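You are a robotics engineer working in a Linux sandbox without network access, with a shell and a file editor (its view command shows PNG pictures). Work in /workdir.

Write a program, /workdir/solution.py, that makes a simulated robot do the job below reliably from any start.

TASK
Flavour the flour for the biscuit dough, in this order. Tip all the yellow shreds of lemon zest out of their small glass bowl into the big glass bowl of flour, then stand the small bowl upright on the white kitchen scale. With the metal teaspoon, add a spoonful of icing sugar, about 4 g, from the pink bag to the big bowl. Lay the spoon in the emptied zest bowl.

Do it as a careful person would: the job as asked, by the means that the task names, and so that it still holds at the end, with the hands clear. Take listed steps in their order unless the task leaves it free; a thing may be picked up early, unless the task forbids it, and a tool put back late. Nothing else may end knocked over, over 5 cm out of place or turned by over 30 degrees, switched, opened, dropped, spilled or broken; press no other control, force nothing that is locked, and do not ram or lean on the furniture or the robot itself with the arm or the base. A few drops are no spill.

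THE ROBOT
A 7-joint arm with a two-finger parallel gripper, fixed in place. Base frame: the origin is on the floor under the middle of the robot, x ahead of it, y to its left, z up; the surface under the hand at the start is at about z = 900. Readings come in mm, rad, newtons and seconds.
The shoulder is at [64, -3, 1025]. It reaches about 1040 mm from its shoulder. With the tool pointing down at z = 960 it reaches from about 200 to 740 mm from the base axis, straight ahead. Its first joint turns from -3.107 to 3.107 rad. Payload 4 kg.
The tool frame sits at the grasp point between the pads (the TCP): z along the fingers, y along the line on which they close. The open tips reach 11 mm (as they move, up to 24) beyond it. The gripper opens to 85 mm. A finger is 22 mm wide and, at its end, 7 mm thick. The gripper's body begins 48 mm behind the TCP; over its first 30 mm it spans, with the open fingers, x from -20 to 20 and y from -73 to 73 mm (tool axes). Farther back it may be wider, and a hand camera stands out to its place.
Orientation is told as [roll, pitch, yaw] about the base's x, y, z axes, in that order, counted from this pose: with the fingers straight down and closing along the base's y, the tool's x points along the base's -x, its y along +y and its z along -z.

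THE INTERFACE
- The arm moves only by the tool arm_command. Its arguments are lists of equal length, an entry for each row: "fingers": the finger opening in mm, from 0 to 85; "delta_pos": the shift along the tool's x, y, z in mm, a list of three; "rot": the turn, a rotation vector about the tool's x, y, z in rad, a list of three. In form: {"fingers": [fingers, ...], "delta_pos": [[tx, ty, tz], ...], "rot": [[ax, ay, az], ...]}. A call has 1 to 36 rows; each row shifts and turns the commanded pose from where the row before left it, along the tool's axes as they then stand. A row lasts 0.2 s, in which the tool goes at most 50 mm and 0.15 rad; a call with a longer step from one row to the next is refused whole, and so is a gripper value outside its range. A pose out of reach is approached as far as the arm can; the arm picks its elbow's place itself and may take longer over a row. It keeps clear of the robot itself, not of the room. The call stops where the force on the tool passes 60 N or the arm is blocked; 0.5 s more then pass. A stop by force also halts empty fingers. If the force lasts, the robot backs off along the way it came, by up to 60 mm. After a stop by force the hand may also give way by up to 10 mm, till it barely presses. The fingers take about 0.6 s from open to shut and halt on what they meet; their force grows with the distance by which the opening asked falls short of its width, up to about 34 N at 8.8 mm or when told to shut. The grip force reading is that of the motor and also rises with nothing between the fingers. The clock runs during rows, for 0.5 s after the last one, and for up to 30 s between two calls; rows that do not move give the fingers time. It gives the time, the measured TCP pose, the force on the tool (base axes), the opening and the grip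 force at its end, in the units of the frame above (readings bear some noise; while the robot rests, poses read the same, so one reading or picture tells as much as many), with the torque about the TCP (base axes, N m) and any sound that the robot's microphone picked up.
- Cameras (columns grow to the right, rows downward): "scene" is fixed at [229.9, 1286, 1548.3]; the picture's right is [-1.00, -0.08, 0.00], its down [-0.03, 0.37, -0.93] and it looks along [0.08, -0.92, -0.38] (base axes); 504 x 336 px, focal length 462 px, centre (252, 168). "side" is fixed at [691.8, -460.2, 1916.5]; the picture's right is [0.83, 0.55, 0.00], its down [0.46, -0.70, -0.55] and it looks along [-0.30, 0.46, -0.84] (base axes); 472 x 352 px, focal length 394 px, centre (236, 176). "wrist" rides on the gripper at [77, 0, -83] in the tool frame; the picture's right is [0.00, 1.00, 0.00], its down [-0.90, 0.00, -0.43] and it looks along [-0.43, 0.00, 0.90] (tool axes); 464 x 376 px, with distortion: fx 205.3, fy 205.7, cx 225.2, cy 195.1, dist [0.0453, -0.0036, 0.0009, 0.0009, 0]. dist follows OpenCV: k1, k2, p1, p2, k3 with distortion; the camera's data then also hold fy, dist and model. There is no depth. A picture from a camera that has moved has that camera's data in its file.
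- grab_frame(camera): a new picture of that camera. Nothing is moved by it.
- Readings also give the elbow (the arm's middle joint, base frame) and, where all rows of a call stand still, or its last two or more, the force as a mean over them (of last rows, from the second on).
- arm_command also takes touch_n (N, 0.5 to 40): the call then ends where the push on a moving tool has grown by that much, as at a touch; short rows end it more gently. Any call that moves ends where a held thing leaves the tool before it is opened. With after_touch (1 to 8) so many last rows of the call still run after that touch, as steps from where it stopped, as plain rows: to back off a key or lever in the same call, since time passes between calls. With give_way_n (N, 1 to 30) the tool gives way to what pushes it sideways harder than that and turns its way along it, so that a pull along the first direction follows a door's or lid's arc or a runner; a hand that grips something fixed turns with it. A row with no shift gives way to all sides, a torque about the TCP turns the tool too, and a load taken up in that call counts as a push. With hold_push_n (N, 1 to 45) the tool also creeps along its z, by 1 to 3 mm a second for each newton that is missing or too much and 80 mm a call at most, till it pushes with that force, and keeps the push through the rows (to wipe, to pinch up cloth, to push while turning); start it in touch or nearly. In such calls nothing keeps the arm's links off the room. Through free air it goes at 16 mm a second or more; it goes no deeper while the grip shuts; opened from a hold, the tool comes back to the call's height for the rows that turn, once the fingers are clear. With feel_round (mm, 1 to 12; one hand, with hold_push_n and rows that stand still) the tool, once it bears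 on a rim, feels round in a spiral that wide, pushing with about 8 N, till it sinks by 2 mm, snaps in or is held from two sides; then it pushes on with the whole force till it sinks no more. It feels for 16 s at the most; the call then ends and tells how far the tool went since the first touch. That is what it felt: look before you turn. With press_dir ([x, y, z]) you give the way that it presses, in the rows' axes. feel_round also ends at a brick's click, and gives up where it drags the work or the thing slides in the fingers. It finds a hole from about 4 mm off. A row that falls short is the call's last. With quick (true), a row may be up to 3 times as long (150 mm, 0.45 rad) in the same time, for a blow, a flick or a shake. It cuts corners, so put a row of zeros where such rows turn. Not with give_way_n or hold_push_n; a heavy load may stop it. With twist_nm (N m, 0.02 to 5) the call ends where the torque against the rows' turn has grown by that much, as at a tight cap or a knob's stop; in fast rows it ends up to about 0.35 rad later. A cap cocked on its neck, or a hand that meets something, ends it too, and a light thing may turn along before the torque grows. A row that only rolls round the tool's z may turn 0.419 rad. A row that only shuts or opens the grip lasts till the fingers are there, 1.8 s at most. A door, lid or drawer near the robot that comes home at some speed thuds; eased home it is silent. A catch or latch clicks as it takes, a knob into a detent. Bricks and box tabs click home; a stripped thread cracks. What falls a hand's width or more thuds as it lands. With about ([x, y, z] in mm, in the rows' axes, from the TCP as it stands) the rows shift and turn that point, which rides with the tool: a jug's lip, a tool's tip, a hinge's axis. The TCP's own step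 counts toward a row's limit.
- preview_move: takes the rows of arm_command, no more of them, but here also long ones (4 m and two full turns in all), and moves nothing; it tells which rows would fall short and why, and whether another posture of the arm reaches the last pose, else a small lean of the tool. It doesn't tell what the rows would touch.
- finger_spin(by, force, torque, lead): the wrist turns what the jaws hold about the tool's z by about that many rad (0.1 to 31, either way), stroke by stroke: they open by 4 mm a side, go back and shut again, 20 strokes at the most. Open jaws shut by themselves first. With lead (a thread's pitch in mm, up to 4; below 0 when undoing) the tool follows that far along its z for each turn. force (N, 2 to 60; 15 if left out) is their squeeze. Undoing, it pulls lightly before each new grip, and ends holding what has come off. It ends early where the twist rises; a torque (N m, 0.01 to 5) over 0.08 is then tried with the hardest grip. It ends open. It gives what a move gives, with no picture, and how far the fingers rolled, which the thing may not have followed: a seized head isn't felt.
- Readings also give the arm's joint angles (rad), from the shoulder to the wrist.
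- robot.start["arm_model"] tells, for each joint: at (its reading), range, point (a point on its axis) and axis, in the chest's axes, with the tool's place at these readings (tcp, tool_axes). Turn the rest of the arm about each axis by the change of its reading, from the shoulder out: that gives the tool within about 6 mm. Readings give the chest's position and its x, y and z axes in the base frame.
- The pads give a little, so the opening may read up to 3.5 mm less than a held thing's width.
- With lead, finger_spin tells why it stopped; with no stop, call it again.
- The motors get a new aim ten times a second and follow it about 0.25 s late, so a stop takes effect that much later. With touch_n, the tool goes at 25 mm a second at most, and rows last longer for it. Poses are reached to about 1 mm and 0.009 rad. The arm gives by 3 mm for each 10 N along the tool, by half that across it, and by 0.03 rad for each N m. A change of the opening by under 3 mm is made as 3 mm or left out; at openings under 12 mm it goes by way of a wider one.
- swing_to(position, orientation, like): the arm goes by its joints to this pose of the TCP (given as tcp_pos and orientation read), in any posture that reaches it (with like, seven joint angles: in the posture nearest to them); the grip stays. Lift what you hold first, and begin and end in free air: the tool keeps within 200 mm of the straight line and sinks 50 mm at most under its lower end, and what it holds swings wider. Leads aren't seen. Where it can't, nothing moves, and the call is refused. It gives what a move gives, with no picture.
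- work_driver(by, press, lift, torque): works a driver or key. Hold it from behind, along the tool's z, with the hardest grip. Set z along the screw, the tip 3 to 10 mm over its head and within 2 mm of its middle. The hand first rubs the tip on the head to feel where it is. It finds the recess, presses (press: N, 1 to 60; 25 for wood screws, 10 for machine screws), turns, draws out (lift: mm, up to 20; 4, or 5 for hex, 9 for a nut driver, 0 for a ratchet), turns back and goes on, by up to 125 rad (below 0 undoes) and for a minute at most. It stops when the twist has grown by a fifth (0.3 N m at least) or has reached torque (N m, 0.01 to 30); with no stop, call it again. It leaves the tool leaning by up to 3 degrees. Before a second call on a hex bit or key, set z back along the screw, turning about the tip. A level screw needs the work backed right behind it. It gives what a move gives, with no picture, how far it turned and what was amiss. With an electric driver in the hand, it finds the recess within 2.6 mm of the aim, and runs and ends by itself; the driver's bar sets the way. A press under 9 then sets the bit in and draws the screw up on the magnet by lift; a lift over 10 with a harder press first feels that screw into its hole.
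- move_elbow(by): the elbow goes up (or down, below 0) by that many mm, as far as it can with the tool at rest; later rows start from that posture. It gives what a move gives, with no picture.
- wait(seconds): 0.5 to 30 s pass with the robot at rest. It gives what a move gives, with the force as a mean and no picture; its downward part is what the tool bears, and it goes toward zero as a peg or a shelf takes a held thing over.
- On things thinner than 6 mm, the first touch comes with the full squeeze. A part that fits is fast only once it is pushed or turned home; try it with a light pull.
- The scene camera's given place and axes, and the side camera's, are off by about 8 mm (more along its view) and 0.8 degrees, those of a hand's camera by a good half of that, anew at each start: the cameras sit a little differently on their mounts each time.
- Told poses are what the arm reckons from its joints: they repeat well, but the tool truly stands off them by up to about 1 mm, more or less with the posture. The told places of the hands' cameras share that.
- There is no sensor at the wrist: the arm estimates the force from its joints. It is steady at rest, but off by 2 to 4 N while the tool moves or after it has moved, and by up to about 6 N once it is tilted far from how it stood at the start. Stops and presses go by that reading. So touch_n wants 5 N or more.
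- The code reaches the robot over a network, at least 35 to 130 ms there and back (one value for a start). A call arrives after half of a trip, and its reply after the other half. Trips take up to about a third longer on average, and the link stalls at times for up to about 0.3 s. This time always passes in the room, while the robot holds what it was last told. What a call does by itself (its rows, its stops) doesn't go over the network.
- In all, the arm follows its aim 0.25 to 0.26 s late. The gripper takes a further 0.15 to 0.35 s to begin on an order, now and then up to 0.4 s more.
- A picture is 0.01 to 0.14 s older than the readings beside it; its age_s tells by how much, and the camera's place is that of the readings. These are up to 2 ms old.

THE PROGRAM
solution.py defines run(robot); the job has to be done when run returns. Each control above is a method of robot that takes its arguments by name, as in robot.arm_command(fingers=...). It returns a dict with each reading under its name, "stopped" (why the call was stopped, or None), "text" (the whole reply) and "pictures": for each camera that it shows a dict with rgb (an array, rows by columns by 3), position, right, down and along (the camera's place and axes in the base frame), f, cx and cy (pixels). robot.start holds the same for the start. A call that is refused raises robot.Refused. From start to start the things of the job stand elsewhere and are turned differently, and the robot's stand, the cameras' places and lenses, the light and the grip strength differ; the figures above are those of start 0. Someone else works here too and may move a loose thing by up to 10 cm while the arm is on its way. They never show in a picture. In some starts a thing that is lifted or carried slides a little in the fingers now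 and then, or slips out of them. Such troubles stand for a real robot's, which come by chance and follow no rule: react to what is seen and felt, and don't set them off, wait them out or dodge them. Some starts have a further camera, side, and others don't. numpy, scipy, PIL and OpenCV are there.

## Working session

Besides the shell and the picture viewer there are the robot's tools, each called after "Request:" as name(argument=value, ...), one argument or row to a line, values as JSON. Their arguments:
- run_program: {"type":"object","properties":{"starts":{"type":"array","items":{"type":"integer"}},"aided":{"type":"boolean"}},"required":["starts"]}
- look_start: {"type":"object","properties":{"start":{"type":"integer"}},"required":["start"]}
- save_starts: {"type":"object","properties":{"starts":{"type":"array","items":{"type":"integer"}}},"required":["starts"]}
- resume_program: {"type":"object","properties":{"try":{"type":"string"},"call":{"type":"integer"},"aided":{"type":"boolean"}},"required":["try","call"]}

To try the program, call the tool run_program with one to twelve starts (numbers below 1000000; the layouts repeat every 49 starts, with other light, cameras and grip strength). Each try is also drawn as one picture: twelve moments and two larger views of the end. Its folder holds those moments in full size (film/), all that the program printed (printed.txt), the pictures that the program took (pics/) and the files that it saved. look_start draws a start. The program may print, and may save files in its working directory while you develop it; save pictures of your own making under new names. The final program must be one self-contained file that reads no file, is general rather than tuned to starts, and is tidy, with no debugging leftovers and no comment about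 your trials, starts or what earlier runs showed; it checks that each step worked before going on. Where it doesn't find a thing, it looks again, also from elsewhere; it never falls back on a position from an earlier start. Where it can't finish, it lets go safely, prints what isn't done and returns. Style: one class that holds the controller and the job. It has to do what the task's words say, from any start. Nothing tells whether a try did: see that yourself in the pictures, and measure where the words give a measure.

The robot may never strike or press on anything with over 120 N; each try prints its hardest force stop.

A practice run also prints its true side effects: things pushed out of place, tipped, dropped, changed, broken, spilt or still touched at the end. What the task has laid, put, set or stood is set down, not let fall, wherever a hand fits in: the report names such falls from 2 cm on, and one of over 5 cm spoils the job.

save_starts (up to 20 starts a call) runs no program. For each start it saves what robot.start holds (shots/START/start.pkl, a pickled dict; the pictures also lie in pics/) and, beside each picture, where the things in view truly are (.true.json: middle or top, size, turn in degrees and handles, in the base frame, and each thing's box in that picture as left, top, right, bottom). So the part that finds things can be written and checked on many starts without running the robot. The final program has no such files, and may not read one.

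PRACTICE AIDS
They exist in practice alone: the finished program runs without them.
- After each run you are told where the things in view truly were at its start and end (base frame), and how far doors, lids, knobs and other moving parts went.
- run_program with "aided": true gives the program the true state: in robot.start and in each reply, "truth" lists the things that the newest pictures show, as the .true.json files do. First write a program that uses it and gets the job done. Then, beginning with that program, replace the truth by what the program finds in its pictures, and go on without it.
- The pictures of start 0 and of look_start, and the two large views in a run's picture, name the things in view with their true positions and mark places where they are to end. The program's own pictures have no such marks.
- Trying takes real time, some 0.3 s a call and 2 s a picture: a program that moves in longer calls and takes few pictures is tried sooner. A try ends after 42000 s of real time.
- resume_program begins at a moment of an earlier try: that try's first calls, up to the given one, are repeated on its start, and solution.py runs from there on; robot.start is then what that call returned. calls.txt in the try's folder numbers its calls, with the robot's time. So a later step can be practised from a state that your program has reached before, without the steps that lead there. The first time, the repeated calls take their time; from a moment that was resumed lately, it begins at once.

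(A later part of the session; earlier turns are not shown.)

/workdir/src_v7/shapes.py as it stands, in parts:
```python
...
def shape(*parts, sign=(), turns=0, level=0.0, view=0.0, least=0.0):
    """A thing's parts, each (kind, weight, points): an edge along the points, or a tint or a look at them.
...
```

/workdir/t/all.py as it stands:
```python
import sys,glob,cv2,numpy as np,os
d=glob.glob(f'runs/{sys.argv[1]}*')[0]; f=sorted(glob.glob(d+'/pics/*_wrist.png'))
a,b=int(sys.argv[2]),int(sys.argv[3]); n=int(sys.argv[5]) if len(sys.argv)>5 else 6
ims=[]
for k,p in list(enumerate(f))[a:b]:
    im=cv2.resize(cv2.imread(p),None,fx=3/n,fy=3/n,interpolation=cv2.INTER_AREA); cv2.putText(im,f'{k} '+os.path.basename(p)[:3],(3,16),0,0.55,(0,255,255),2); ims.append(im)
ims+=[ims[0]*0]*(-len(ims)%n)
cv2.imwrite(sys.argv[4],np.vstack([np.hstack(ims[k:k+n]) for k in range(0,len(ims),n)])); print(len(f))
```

View /workdir/v/chk.png

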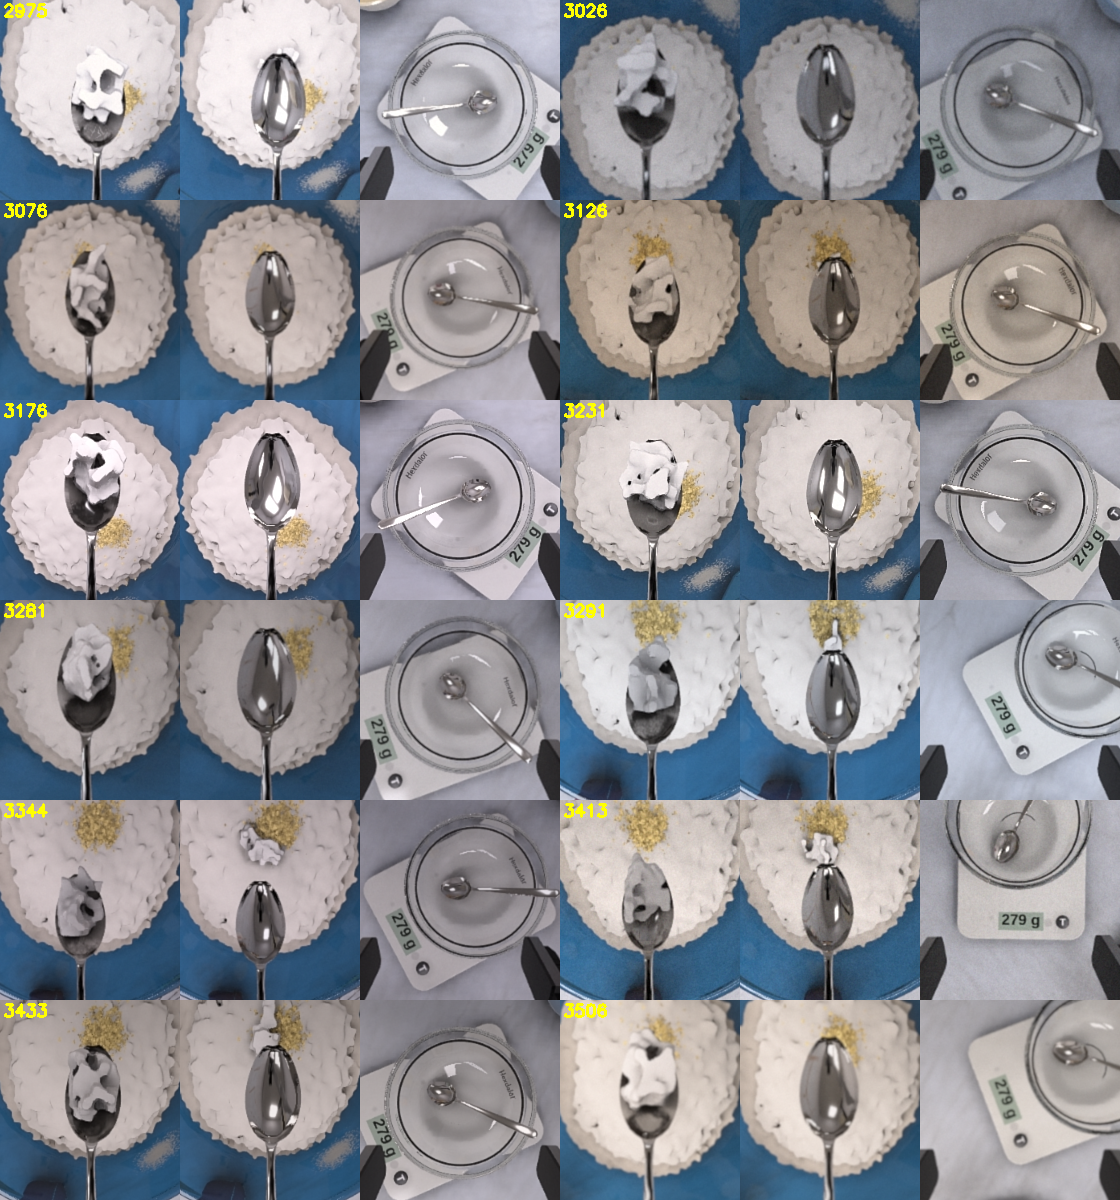

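View /workdir/v/a.png

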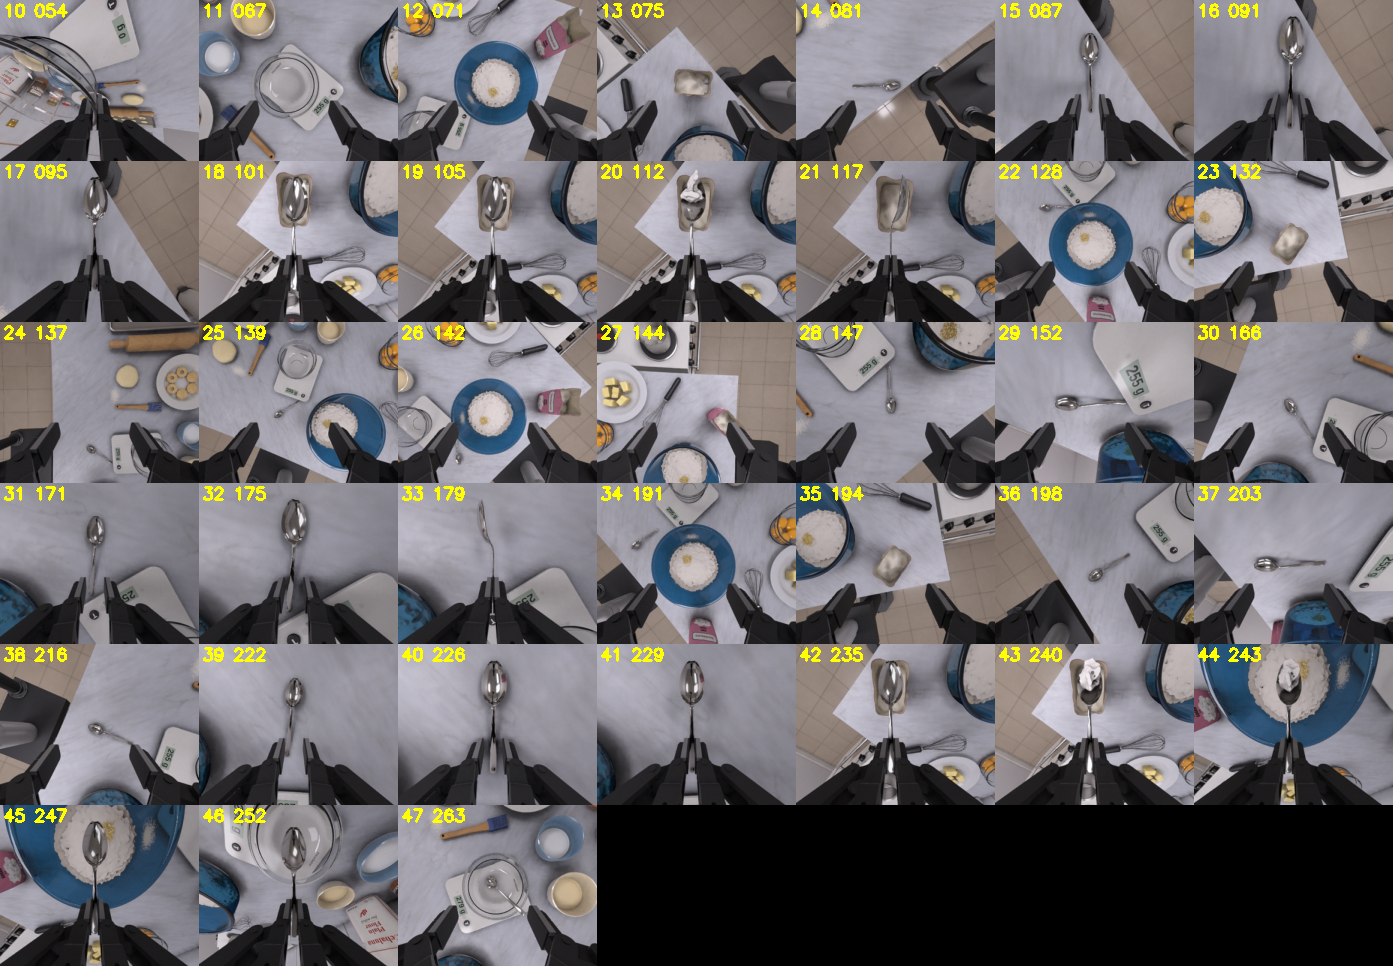

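```bash
cd /workdir && export OMP_NUM_THREADS=1 OPENBLAS_NUM_THREADS=1 && cat t/feas4.py; cat runs/041_start32/printed.txt runs/041_start12/printed.txt | head; python t/all.py 045_start3413 11 99 v/b.png 9; python - <<'EOF'
import cv2,glob,numpy as np
f=sorted(glob.glob('/workdir/runs/045_start3026/pics/*_wrist.png')); b=cv2.imread('/workdir/v/b.png')
a=np.hstack([cv2.imread(f[k])[40:300,60:400] for k in (11,12)]); a=np.pad(a,((0,0),(0,b.shape[1]-a.shape[1]),(0,0)))
cv2.imwrite('/workdir/v/b.png',np.vstack([a,b]))
EOF
```

```text
import sys; sys.path.insert(0,'/workdir')
from off import *
from multiprocessing import Pool
import json
class Stop(Exception): pass
def one(n):
    st=load(f'shots/{n}/start.pkl'); b=S.Baker(Fake(st))
    tr={}
    for f in glob.glob(f'shots/{n}/pics/*.true.json'):
        j=json.load(open(f)); j=j if isinstance(j,list) else j.get('things',j)
        for t in j: tr[t['name']]=t
    for nm in S.SHAPES: setattr(b,nm,true_pose(tr[NAMES[nm]],nm) if NAMES[nm] in tr else None)
    if any(getattr(b,nm) is None for nm in ('bag','big','scale')): return None
    b.bowl=S.shift(*b.scale[:3,3]); b.held='spoon'
    def begin(ways,but=None):
        poses,ch,_=b.plan(ways,True,but); raise Stop(ch)
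    b.begin=begin; out=[]
    for tip,slide,b.dip in ((0,0,77),(0,0,68),(0,0,60),(0,-12,68),(0,-12,60),(3,0,65),(-3,0,65),(0,0,95)):
        b.spoon_grip=S.shift(-73-slide)@S.turn('y',tip)@S.shift(73)@b.spoon_hold(15)
        try: b.scoop()
        except Stop as e: out.append((int((round(e.args[0][0]-S.heading_of(b.bag))+90)%180-90),*e.args[0][1:]))
        except RuntimeError: out.append(None)
    return n,b.bag[:2,3].round(),round(S.heading_of(b.bag)),out
if __name__=='__main__':
    for r in Pool(2).map(one,range(49)):
        if r: print(*r)
Setback: stopped in row 5: the held thing left the tool; the commanded pose is now the measured one
167 swing_to REFUSED it found no way there; nothing moved [-0.59  0.64  0.15  0.52  0.23  1.74  2.04] add_sugar/scoop/begin_scoop/begin_scoop/begin/swing
Setback: the spoon has slid too far in the fingers
231 swing_to REFUSED it found no way there; nothing moved [-1.05 -0.32 -0.99  2.11 -0.23  0.34  2.68] add_sugar/take_spoon/right_spoon/right_spoon/turn_spoon_over/begin/swing
Setback: stopped in row 5: the held thing left the tool; the commanded pose is now the measured one
Setback: the spoon has slid too far in the fingers
Setback: the spoon has slid too far in the fingers
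Done.
Setback: the sugar bag has moved
Setback: the spoon has moved
68
```

View /workdir/v/b.png

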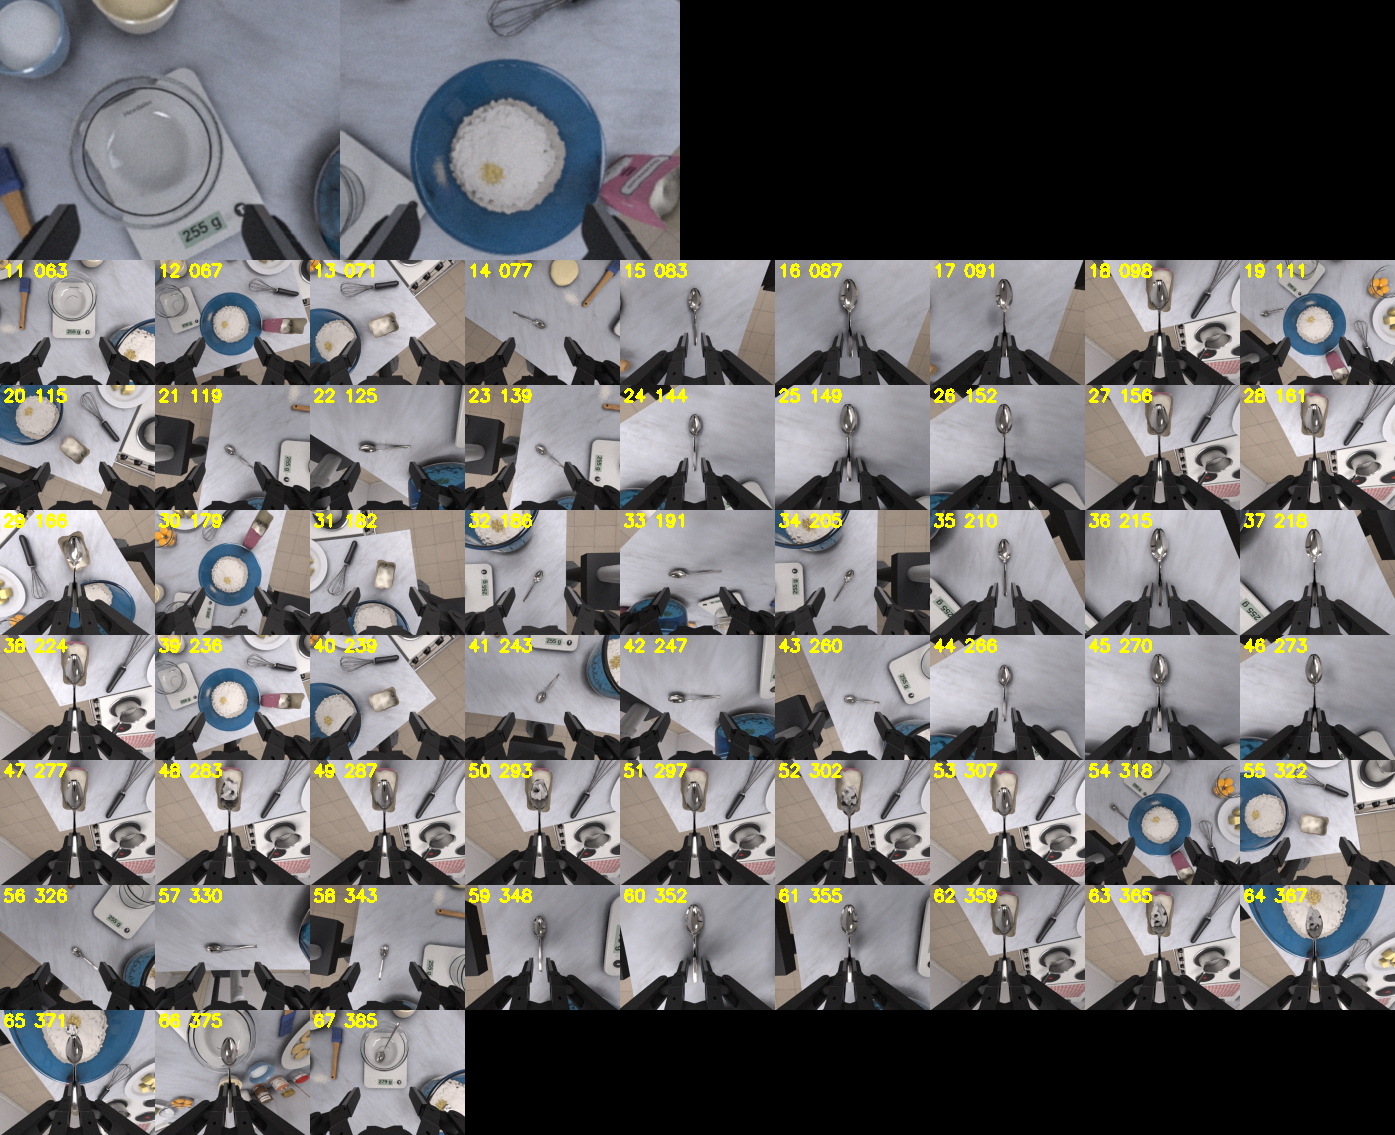

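```bash
cd /workdir && ls -d runs/* | tail -3 && for f in runs/045_*/solution.py; do cmp $f solution.py && echo same $f; done | head -20; wc -l solution.py; grep -nE "truth|pickle|open\(|imwrite|np\.load|np\.save|start [0-9]|trial" solution.py; grep -nE "^(class|def|import|from) " solution.py; python -m py_compile solution.py && echo compiles
```

```text
runs/045_start3413
runs/045_start3433
runs/045_start3506
same runs/045_start2975/solution.py
same runs/045_start3026/solution.py
same runs/045_start3076/solution.py
same runs/045_start3126/solution.py
same runs/045_start3176/solution.py
same runs/045_start3231/solution.py
same runs/045_start3281/solution.py
same runs/045_start3291/solution.py
same runs/045_start3344/solution.py
same runs/045_start3413/solution.py
same runs/045_start3433/solution.py
same runs/045_start3506/solution.py
1026 solution.py
6:from itertools import product
7:from types import SimpleNamespace
9:import cv2
10:import numpy as np
11:from scipy.spatial.transform import Rotation
14:def shift(x=0.0, y=0.0, z=0.0):
20:def turn(axis, degrees):
26:def stands(rows):
34:def stand(x, y, z, heading=0.0, pitch=0.0, roll=0.0):
38:def heading_of(pose):
42:def apart(one, other):
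48:def between(starts, goals, step, angle):
61:def morph(mask, how, size):
96:def ring(radius, height, count=36):
101:def trace(corners, step):
108:def oblong(middle, half_x, half_y, cut, step):
114:def both_sides(line):
119:def split(kind, weight, line, pieces):
125:def shape(*parts, sign=(), turns=0, level=0.0, view=0.0, least=0.0):
175:class Baker:
1025:def run(robot):
compiles
```

```bash
cd /workdir && cat solution.py | sed -n 1,420p
```

```text
"""Tips the lemon zest into the flour, stands its bowl on the scale, adds a spoonful of icing
sugar and lays the spoon in the emptied bowl.

Lengths are in mm, angles in degrees (joints in rad), poses are 4 x 4 matrices in the base frame.
"""
from itertools import product
from types import SimpleNamespace

import cv2
import numpy as np
from scipy.spatial.transform import Rotation


def shift(x=0.0, y=0.0, z=0.0):
    pose = np.eye(4)
    pose[:3, 3] = x, y, z
    return pose


def turn(axis, degrees):
    pose = np.eye(4)
    pose[:3, :3] = Rotation.from_euler(axis, degrees, degrees=True).as_matrix()
    return pose


def stands(rows):
    """A pose for each row of x, y, z, heading, pitch and roll."""
    poses = np.tile(np.eye(4), (len(rows), 1, 1))
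    poses[:, :3, 3] = rows[:, :3]
    poses[:, :3, :3] = Rotation.from_euler("ZYX", rows[:, 3:], degrees=True).as_matrix()
    return poses


def stand(x, y, z, heading=0.0, pitch=0.0, roll=0.0):
    return stands(np.array([[x, y, z, heading, pitch, roll]], float))[0]


def heading_of(pose):
    return np.degrees(np.arctan2(pose[1, 0], pose[0, 0]))


def apart(one, other):
    """The distance and the angle between two poses."""
    twist = Rotation.from_matrix(one[:3, :3].T @ other[:3, :3])
    return np.linalg.norm(one[:3, 3] - other[:3, 3]), np.degrees(twist.magnitude())


def between(starts, goals, step, angle):
    """Evenly spaced poses from each start to its goal, no more than step and angle apart."""
    offset = goals[:, :3, 3] - starts[:, :3, 3]
    twist = Rotation.from_matrix(starts[:, :3, :3].transpose(0, 2, 1) @ goals[:, :3, :3]).as_rotvec()
    count = int(np.ceil(max(1, np.linalg.norm(offset, axis=1).max() / step,
                            np.degrees(np.linalg.norm(twist, axis=1).max()) / angle)))
    for part in np.arange(1, count + 1) / count:
        poses = starts.copy()
        poses[:, :3, 3] += part * offset
        poses[:, :3, :3] = starts[:, :3, :3] @ Rotation.from_rotvec(part * twist).as_matrix()
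        yield poses


def morph(mask, how, size):
    return cv2.morphologyEx(np.uint8(mask), how, cv2.getStructuringElement(cv2.MORPH_ELLIPSE, (size, size))) > 0


# The hand.
READ_ZERO = np.diag([-1.0, 1.0, -1.0])      # the tool's axes where the orientation reads zero
DOWN = np.diag([1.0, -1.0, -1.0, 1.0])      # fingers down, camera towards +x
CAMERA = shift(77, 0, -83) @ turn("y", -25.5)
FINGER_HEEL = shift(-11, 0, 24)             # the fingertips' corner away from the camera
HAND_BALLS = np.array([[0, 35, -58, 22], [0, -35, -58, 22], [0, 0, -80, 38], [0, 0, -122, 42],
                       [80, 13, -99, 21], [80, -13, -99, 21], [56, 25, -152, 28], [56, -25, -152, 28],
                       [0, 0, -190, 48], [0, 0, -250, 52], [0, 0, -310, 65]], float)
MAST = (-60.0, 172.0, 0.0, 45.0, 3000.0)    # x, y, inner and outer radius, top

# The things.
TITLES = {"big": "big bowl", "bowl": "zest bowl", "scale": "scale", "bag": "sugar bag", "spoon": "spoon"}
COUNTER = 900.0
AREA = (150.0, 900.0), (-600.0, 750.0)      # the stretch of counter that the arm can reach, in x and y
BIG_RADIUS, BIG_HEIGHT = 130.5, 118.0
BOWL_RADIUS, BOWL_HEIGHT = 75.0, 65.0
SCALE_HEIGHT = 18.0
BAG_RADIUS, BAG_HEIGHT = 56.0, 145.0
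STATIONS = (430, 400, 60), (470, 140, 20), (470, -90, -20), (430, -320, -60)    # x, y and yaw of the survey
CARRY = COUNTER + BIG_HEIGHT + 40           # the height of the zest bowl's foot on its way

# The zest bowl's frame sits in the middle of its rim, with the pouring lip towards +x.
BOWL_GRIP = shift(0, 70, -8) @ turn("x", -13) @ turn("y", -30) @ turn("z", 180) @ DOWN
# The spoon's frame sits in the middle of its hollow, level with its edge, with the tip towards +x.
SPOON_EDGE = 10.5                           # the height of that frame when the spoon lies face up
FACE_DOWN = stand(-47, 0, -2.5, 0, 4, 180) @ shift(47, 0, 3.5)
SPOON_LEAN = 15.0                           # how far the fingers lean towards the tip when they hold it
SPOON_REST = (23.0, 24.0, 33.0)             # in the zest bowl: ahead of its middle, over its foot, pitch
SUGAR_WANTED = (3.5, 4.7)                   # grams


def ring(radius, height, count=36):
    angles = np.linspace(0, 2 * np.pi, count + 1)
    return np.c_[radius * np.cos(angles), radius * np.sin(angles), np.full(count + 1, height)]


def trace(corners, step):
    """Points about step apart along the line through the corners."""
    pieces = [np.linspace(a, b, max(1, round(np.linalg.norm(np.subtract(b, a)) / step)), endpoint=False)
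              for a, b in zip(corners, corners[1:])]
    return np.vstack([*pieces, corners[-1]])


def oblong(middle, half_x, half_y, cut, step):
    """Points round a level rectangle with its corners cut."""
    half = [(half_x, half_y - cut, 0), (half_x - cut, half_y, 0), (cut - half_x, half_y, 0), (-half_x, half_y - cut, 0)]
    return trace([*half, *np.negative(half), half[0]], step) + middle


def both_sides(line):
    """Along the line and back along its mirror image."""
    return np.vstack([line, np.multiply(line, (1, -1, 1))[::-1]])


def split(kind, weight, line, pieces):
    """A part in pieces, so that each of them has to be seen."""
    cuts = np.linspace(0, len(line) - 1, pieces + 1).round().astype(int)
    return [(kind, weight / pieces, line[a:b + 1]) for a, b in zip(cuts, cuts[1:])]


def shape(*parts, sign=(), turns=0, level=0.0, view=0.0, least=0.0):
    """A thing's parts, each (kind, weight, points): an edge along the points, or a tint or a look at them.

    sign holds further parts that tell it from its like at a distance, and turns is how far its heading is
    open either way. Its frame stands level over the counter, a close look is taken from view over the
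    counter, and least is the mark from which it counts as seen.
    """
    return SimpleNamespace(parts=parts, sign=sign, turns=turns, level=level, view=view, least=least)


EDGE = 0.07     # the slope of brightness that counts as half an edge
# Logarithms of brightness, red over green and blue over green, against the counter's: their means and spreads.
TINTS = {"blue": ((-0.7, -0.5, 0.26), (0.6, 0.2, 0.15)), "zest": ((-0.08, 0.12, -0.42), (0.25, 0.06, 0.16)),
         "grey": ((-0.15, 0.02, -0.03), (0.55, 0.08, 0.1)), "counter": ((-0.1, 0.0, 0.0), (0.3, 0.04, 0.05)),
         "paper": ((-0.2, 0.08, -0.13), (0.35, 0.05, 0.07)), "pink": ((-0.35, 0.5, 0.2), (0.5, 0.2, 0.15)),
         "white": ((0.1, 0.03, -0.04), (0.15, 0.04, 0.04)), "green": ((-0.2, -0.09, -0.12), (0.3, 0.04, 0.05))}
HOLLOW = both_sides([(-22.5, 4, 0), (-18, 9.5, 0), (-12, 13, 0), (-5, 14.2, 0), (2, 13.7, 0), (10, 11.7, 0),
                     (17, 8.2, 0), (20.5, 5, 0), (22.3, 2, 0)])
HANDLE = trace([(-27, 2, 2), (-40, 2, 3.5), (-60, 2.5, 1), (-85, 3.8, -5), (-105, 4, -8.5), (-116.5, 3.5, -8.5)], 12)
PAD = trace([(11, 49.5, 11), (11, 42.5, 11), (-11, 42.5, 11), (-11, 42.5, -26), (11, 42.5, -26), (11, 49.5, -26),
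             (11, 49.5, 11)], 3)
FINGERS = shape(("finger", 1, PAD), ("finger", 1, PAD * (1, -1, 1)))
SPOON_OUTLINE = shape(*split("edge", 6, np.vstack([HOLLOW, HOLLOW[0]]), 6), ("edge", 0.5, HANDLE),
                      ("edge", 0.5, HANDLE * (1, -1, 1)), least=0.15)
CLUTTER = shape(("foreign", 1, ring(22, -SPOON_EDGE) - (102, 0, 0)), least=0.15)    # round the end of the handle
SHAPES = {
    "big": shape(("edge", 1, ring(BIG_RADIUS - 1, BIG_HEIGHT)), ("blue", 1, ring(115, BIG_HEIGHT, 16)),
                 view=400, least=0.25),
    "bowl": shape(("edge", 1, ring(73, BOWL_HEIGHT - 1)), ("edge", 1, ring(65.5, 48)), ("grey", 1, ring(60, 55, 12)),
                  sign=[("zest", 1, np.vstack([ring(10, 10, 6), ring(22, 10, 12), ring(34, 12, 18)]))],
                  view=290, least=0.36),
    "scale": shape(("edge", 2, oblong((0, -18, 0), 85, 110, 9, 20)),
                   ("edge", 0.5, oblong((0, -102, 0), 29.5, 12, 1, 15)),
                   ("white", 1, oblong((0, 0, 0), 70, 70, 30, 80)), ("green", 0.5, oblong((0, -102, 0), 24, 7, 2, 12)),
                   turns=180, level=SCALE_HEIGHT, view=290, least=0.38),
    "bag": shape(*split("edge", 3, oblong((0, 0, 143), 41.5, 28, 5, 8), 4),
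                 *split("paper", 3, oblong((0, 0, 143), 37, 23.5, 4, 8), 6), ("counter", 1, ring(80, 0, 12)),
                 sign=[("pink", 1.3, oblong((0, 0, 50), 44, 30, 8, 20))],
                 turns=90, view=350, least=0.3),
    "spoon": shape(*split("edge", 1, HOLLOW, 2), ("edge", 0.7, both_sides(HANDLE)),
                   ("metal", 0.7, HOLLOW[1:7] * 0.7), ("metal", 0.7, HOLLOW[11:17] * 0.7),
                   ("metal", 0.7, HANDLE[::2] * (1, 0, 1)), ("bare", 1, HOLLOW[1:-1] * 1.4),
                   ("other", 0.3, np.array([(-124, 0, -8.5), (-130, 0, -8.5)])),
                   *(("bare", 0.7, (HANDLE[1::2] + (0, 8, 0)) * (1, side, 1)) for side in (-1, 1)),
                   sign=[*(("open", 1, trace([(-30, 15 * side, -10), (-95, 17 * side, -10)], 8)) for side in (-1, 1)),
                         *split("open", 1.5, HOLLOW[1:-1] * (1.6, 2, 1), 3)],
                   turns=180, level=SPOON_EDGE, view=270, least=0.42),
}


class Baker:
    """The arm's controller, the hand camera's finders and the job."""

    def __init__(self, robot):
        self.robot = robot
        self.reading = robot.start
        self.pose = self.measured()
        self.opening = 85.0
        self.read_model(robot.start["arm_model"], np.array(robot.start["chest position"]))
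        self.surveys = self.setbacks = self.pours = 0
        self.mounting = np.eye(4)
        self.white = np.full(3, 170.0)
        self.random = np.random.default_rng(0)
        self.big = self.bowl = self.scale = self.spoon = self.bag = None
        self.spare_place = None
        self.held = None
        self.spoon_grip = self.first_grip = self.spoon_hold(SPOON_LEAN)
        self.spoon_stirred = False
        self.dip = 78.0
        self.done, self.shortfalls = set(), set()

    # ---- Kinematics and planning ----

    def read_model(self, model, chest):
        self.rest = np.array(model["at"])
        self.low, self.high = np.array(model["range"]).T
        self.points = np.array(model["point"]) + chest
        self.axes = np.array(model["axis"]) / np.linalg.norm(model["axis"], axis=1)[:, None]
        self.twists = np.zeros((7, 4, 4))
        for twist, point, axis in zip(self.twists, self.points, self.axes):
            twist[:3, :3] = np.cross(np.eye(3), axis)
            twist[:3, 3] = np.cross(point, axis)
        self.tool = shift(*(np.array(model["tcp"]) + chest))
        self.tool[:3, :3] = Rotation.from_matrix(np.transpose(model["tool_axes"])).as_matrix()

    def forward(self, joints):
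        """For rows of joint angles: the tool's poses and the joints' points and axes."""
        chain = np.tile(np.eye(4), (len(joints), 1, 1))
        points, axes = [], []
        for k, twist in enumerate(self.twists):
            points.append(chain[:, :3, :3] @ self.points[k] + chain[:, :3, 3])
            axes.append(chain[:, :3, :3] @ self.axes[k])
            angle = (joints[:, k] - self.rest[k])[:, None, None]
            chain = chain @ (np.eye(4) + np.sin(angle) * twist + (1 - np.cos(angle)) * (twist @ twist))
        return chain @ self.tool, np.stack(points, 1), np.stack(axes, 1)

    def inverse(self, joints, goals, rounds, ease=0.0, size=6):
        """Least-motion steps towards the goals (their positions alone with size 3).

        With ease the spare freedom is used to back off the joints' limits.
        """
        for _ in range(rounds):
            poses, points, axes = self.forward(joints)
            twist = Rotation.from_matrix(goals[:, :3, :3] @ poses[:, :3, :3].transpose(0, 2, 1))
            error = np.c_[(goals[:, :3, 3] - poses[:, :3, 3]) / 400, twist.as_rotvec()][:, :size]
            gains = np.dstack([np.cross(axes, poses[:, None, :3, 3] - points) / 400, axes])[..., :size]
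            relief = ease * (np.clip(joints, self.low + 0.4, self.high - 0.4) - joints)
            rest = error - np.einsum("nji,nj->ni", gains, relief)
            normal = gains.transpose(0, 2, 1) @ gains + 5e-4 * np.eye(size)
            change = relief + (gains @ np.linalg.solve(normal, rest[..., None]))[..., 0]
            change /= np.maximum(1, np.abs(change).max(1, keepdims=True) / 0.3)
            joints = np.clip(joints + change, self.low, self.high)
        return joints, np.abs(error).max(1), points

    def room(self, poses, points, things):
        """The least gap between the hand or arm and the upright tubes in things."""
        tips = [(0, side * (self.opening / 2 + 4), 5, 20) for side in (-1, 0, 1)]
        local = np.vstack([tips, HAND_BALLS])
        hand = np.einsum("nij,kj->nki", poses[:, :3, :3], local[:, :3]) + poses[:, None, :3, 3]
        shoulder, elbow, wrist = points[:, 1], points[:, 3], points[:, 5]
        arm = np.stack([(shoulder + elbow) / 2, elbow, (elbow + wrist) / 2], 1)
        balls, radii = np.concatenate([hand, arm], 1), np.r_[local[:, 3], 55, 65, 50]
        gap = balls[..., 2] - COUNTER - 25
        gap[:, :len(tips)] = np.inf     # the fingertips may go down to the counter
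        for x, y, inner, outer, top in [MAST, *things]:
            out = np.hypot(balls[..., 0] - x, balls[..., 1] - y)
            gap = np.minimum(gap, np.hypot(out - np.clip(out, inner, outer), np.maximum(balls[..., 2] - top, 0)))
        return (gap - radii).min(1)

    def obstacles(self, but=None):
        tubes = (("big", BIG_RADIUS - 8, BIG_RADIUS, BIG_HEIGHT), ("big", 0, BIG_RADIUS, BIG_HEIGHT - 20),
                 ("bag", 0, BAG_RADIUS, BAG_HEIGHT), ("bowl", 0, BOWL_RADIUS, BOWL_HEIGHT))
        return [(*place[:2, 3], inner, outer, place[2, 3] + height) for name, inner, outer, height in tubes
                if name not in (but, self.held) and (place := getattr(self, name)) is not None]

    def plan(self, ways, swing, but=None):
        """Picks the best of ways, each (cost, poses, choice), that the arm can follow.

        With swing the arm may begin in any posture, else it goes on from where it is.
        The more setbacks there have been, the more the pick is left to chance.
        Gives the way's poses, its choice and the posture to begin in.
        """
        keys = np.array([([] if swing else [self.pose]) + poses for _, poses, _ in ways])
        now = np.array(self.reading["joint angles"])
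        if swing:
            seeds = np.array([[0.8 * elbow, 0.6, elbow, 1.4, 0, 1.2, roll]
                              for elbow in (0, -0.6, 0.6, -1.2, 1.2) for roll in (-2, 0, 2)])
            way = np.repeat(np.arange(len(ways)), len(seeds))
            joints = np.tile(seeds, (len(ways), 1))
            joints[:, 0] += np.arctan2(keys[way, 0, 1, 3], keys[way, 0, 0, 3] - self.points[0, 0])
            joints = self.inverse(joints, keys[way, 0], 25, ease=0.3)[0]
        else:
            way = np.arange(len(ways))
            joints = np.tile(now, (len(ways), 1))
        first = joints
        cost = np.array([cost for cost, _, _ in ways])[way] + 0.04 * np.abs(first - now).sum(1)
        cost += 0.05 * self.setbacks * self.random.random(len(way))
        strain = np.zeros(len(way))
        things = self.obstacles(but)
        path = [keys[:, 0]] if swing else []
        for k in range(1, keys.shape[1]):
            path += between(keys[:, k - 1], keys[:, k], 45, 9)
        for poses in path:
            after, miss, points = self.inverse(joints, poses[way], 4)
            slack = np.minimum(after - self.low, self.high - after)
            slack[:, 3] = np.minimum(slack[:, 3], after[:, 3] - 0.15)
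            slack, gap = slack.min(1), self.room(poses[way], points, things)
            strain = np.maximum(strain, 8 * np.maximum(0.25 - slack, 0) + np.maximum(25 - gap, 0) / 10
                                + 0.25 * np.abs(after[:, 2]) + np.maximum(1300 - points[:, 3, 2], 0) / 200)
            cost += 0.04 * np.abs(after - joints).sum(1)
            good = (miss < 4e-3) & (slack > 0.06) & (gap > 2)
            if not good.any():
                raise RuntimeError("the arm has no way to do that")
            way, joints, first, cost, strain = way[good], after[good], first[good], cost[good], strain[good]
        best = np.argmin(cost + strain)
        return ways[way[best]][1], ways[way[best]][2], first[best]

    # ---- Motion ----

    def measured(self):
        pose = shift(*self.reading["tcp_pos"])
        pose[:3, :3] = Rotation.from_euler("xyz", self.reading["orientation"]).as_matrix() @ READ_ZERO
        return pose

    def move(self, *goals, step=35.0, angle=7.0, **options):
        """Goes through the goals in straight lines. True if a touch that was asked for ended it."""
        path = [self.pose]
        for goal in goals:
            path += [poses[0] for poses in between(path[-1][None], goal[None], step, angle)]
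        for k in range(0, len(path) - 1, 36):
            part = path[k:k + 37]
            rows = np.linalg.inv(part[:-1]) @ np.array(part[1:])
            self.reading = self.robot.arm_command(
                fingers=[self.opening] * len(rows), delta_pos=rows[:, :3, 3].tolist(),
                rot=Rotation.from_matrix(rows[:, :3, :3]).as_rotvec().tolist(), **options)
            actual, why = self.measured(), self.reading["stopped"] or ""
            if "as much as was asked" in why:
                self.pose = min(part, key=lambda pose: apart(pose, actual)[0]).copy()
                self.pose[:3, 3] = actual[:3, 3]
                return True
            if why or "out of reach" in self.reading["text"]:
                self.pose = actual
                raise RuntimeError(why or "a pose was out of reach")
            self.pose = part[-1].copy()
            if apart(self.pose, actual)[0] > 2:
                self.pose[:3, 3] = actual[:3, 3]
        return False

    def fingers(self, opening):
        self.opening = float(opening)
        self.move(self.pose, self.pose, self.pose)
        return self.reading["width"]

    def stages(self, start, goal, depth=0):
        """Postures on the way to goal, between which the tool keeps high and near the straight line."""
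        parts = np.linspace(0, 1, 9)[:, None]
        track = self.forward(start + parts * (goal - start))[0][:, :3, 3]
        off = track - (track[0] + parts * (track[-1] - track[0]))
        if depth > 3 or (off[:, 2].min() > -15 and np.linalg.norm(off, axis=1).max() < 120):
            return [goal]
        target = shift(*(track[4, :2] - off[4, :2] / 2), max(track[0, 2], track[-1, 2]))
        middle = self.inverse((start + goal)[None] / 2, target[None], 12, ease=0.2, size=3)[0][0]
        return self.stages(start, middle, depth + 1) + self.stages(middle, goal, depth + 1)

    def climb(self, joints, height):
        """Postures that raise the tool straight to height, letting it lean as suits the joints."""
        x, y, z = self.forward(joints[None])[0][0, :3, 3]
        postures = [joints]
        for level in np.linspace(z, max(z, height), int(max(0, height - z) // 25) + 1)[1:]:
            postures.append(self.inverse(postures[-1][None], shift(x, y, level)[None], 4, ease=0.05, size=3)[0][0])
        return np.array(postures)

    def rise(self, height):
        self.move(*self.forward(self.climb(np.array(self.reading["joint angles"]), height))[0][1:])

    def swing(self, joints, goal):
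        """Goes by the joints to a pose in free air; where that is refused, rows follow the same way."""
        try:
            self.reading = self.robot.swing_to(
                position=goal[:3, 3].tolist(), like=joints.tolist(),
                orientation=Rotation.from_matrix(goal[:3, :3] @ READ_ZERO).as_euler("xyz").tolist())
        except self.robot.Refused:
            self.move(*self.forward(np.linspace(self.reading["joint angles"], joints, 13)[1:-1])[0], goal)
            return
        self.pose = goal if apart(goal, self.measured())[0] < 3 else self.measured()
        if self.reading["stopped"]:
            raise RuntimeError(self.reading["stopped"])

    def begin(self, ways, but=None):
        """Goes over everything to the first pose of the best way; gives that way's choice."""
        poses, choice, posture = self.plan(ways, swing=True, but=but)
        height = COUNTER + (300 if self.held else 220)
        self.rise(height)
        descent = self.climb(posture, height)[::-1]
        goals = [*self.forward(descent)[0][:-1], poses[0]]
        stages = self.stages(np.array(self.reading["joint angles"]), descent[0])
        for joints, goal in zip(stages, [*self.forward(np.array(stages))[0][:-1], goals[0]]):
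            self.swing(joints, goal)
        self.move(*goals[1:])
        return choice

    def look_from(self, x, y, z, yaws=range(-90, 91, 30), leans=(0, 12)):
        """A picture from the camera at that place, looking down; yaws count from the way outward."""
        outward = np.degrees(np.arctan2(y, x))
        self.begin([(lean / 20, [stand(x, y, z, outward + yaw, lean) @ DOWN @ np.linalg.inv(CAMERA)], None)
                    for yaw, lean in product(yaws, leans)])
        return self.snap()

    # ---- The hand camera ----

    def snap(self):
        """A view from the hand camera."""
        picture = self.robot.grab_frame(camera="wrist")["pictures"]["wrist"]
        told = shift(*picture["position"])
        told[:3, :3] = Rotation.from_matrix(np.transpose([picture[k] for k in ("right", "down", "along")])).as_matrix()
        return SimpleNamespace(picture=picture, rgb=picture["rgb"].astype(np.float32), told=told, maps={},
                               tool=self.measured(), width=self.reading["width"])

    def pixels(self, view, points, poses=np.eye(4)):
        """The columns and rows of points, for one pose of their frame or a row of them."""
        local = (np.linalg.inv(view.told @ self.mounting)[:3] @ poses).astype(np.float32)
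        x, y, z = np.moveaxis(local[..., :3] @ np.float32(points).T + local[..., 3:], -2, 0)
        x, y = (np.clip(side / np.maximum(z, 1e-3), -2, 2) for side in (x, y))
        k1, k2, p1, p2, k3 = map(float, view.picture["dist"])
        f, fy, cx, cy = (float(view.picture[key]) for key in ("f", "fy", "cx", "cy"))
        square = x * x + y * y
        swell = 1 + square * (k1 + square * (k2 + square * k3)) + 2 * (p1 * y + p2 * x)
        return cx + f * (x * swell + p2 * square), cy + fy * (y * swell + p1 * square)

    def cover(self, view, corners, pose):
        """The pixels within the hull of the corners."""
        hull = cv2.convexHull(np.dstack(self.pixels(view, corners, pose)))
        return cv2.fillConvexPoly(np.zeros(view.rgb.shape[:2], np.uint8), np.int32(hull.round()), 1) > 0

    def clear(self, view):
        """The pixels that the gripper leaves free."""
```

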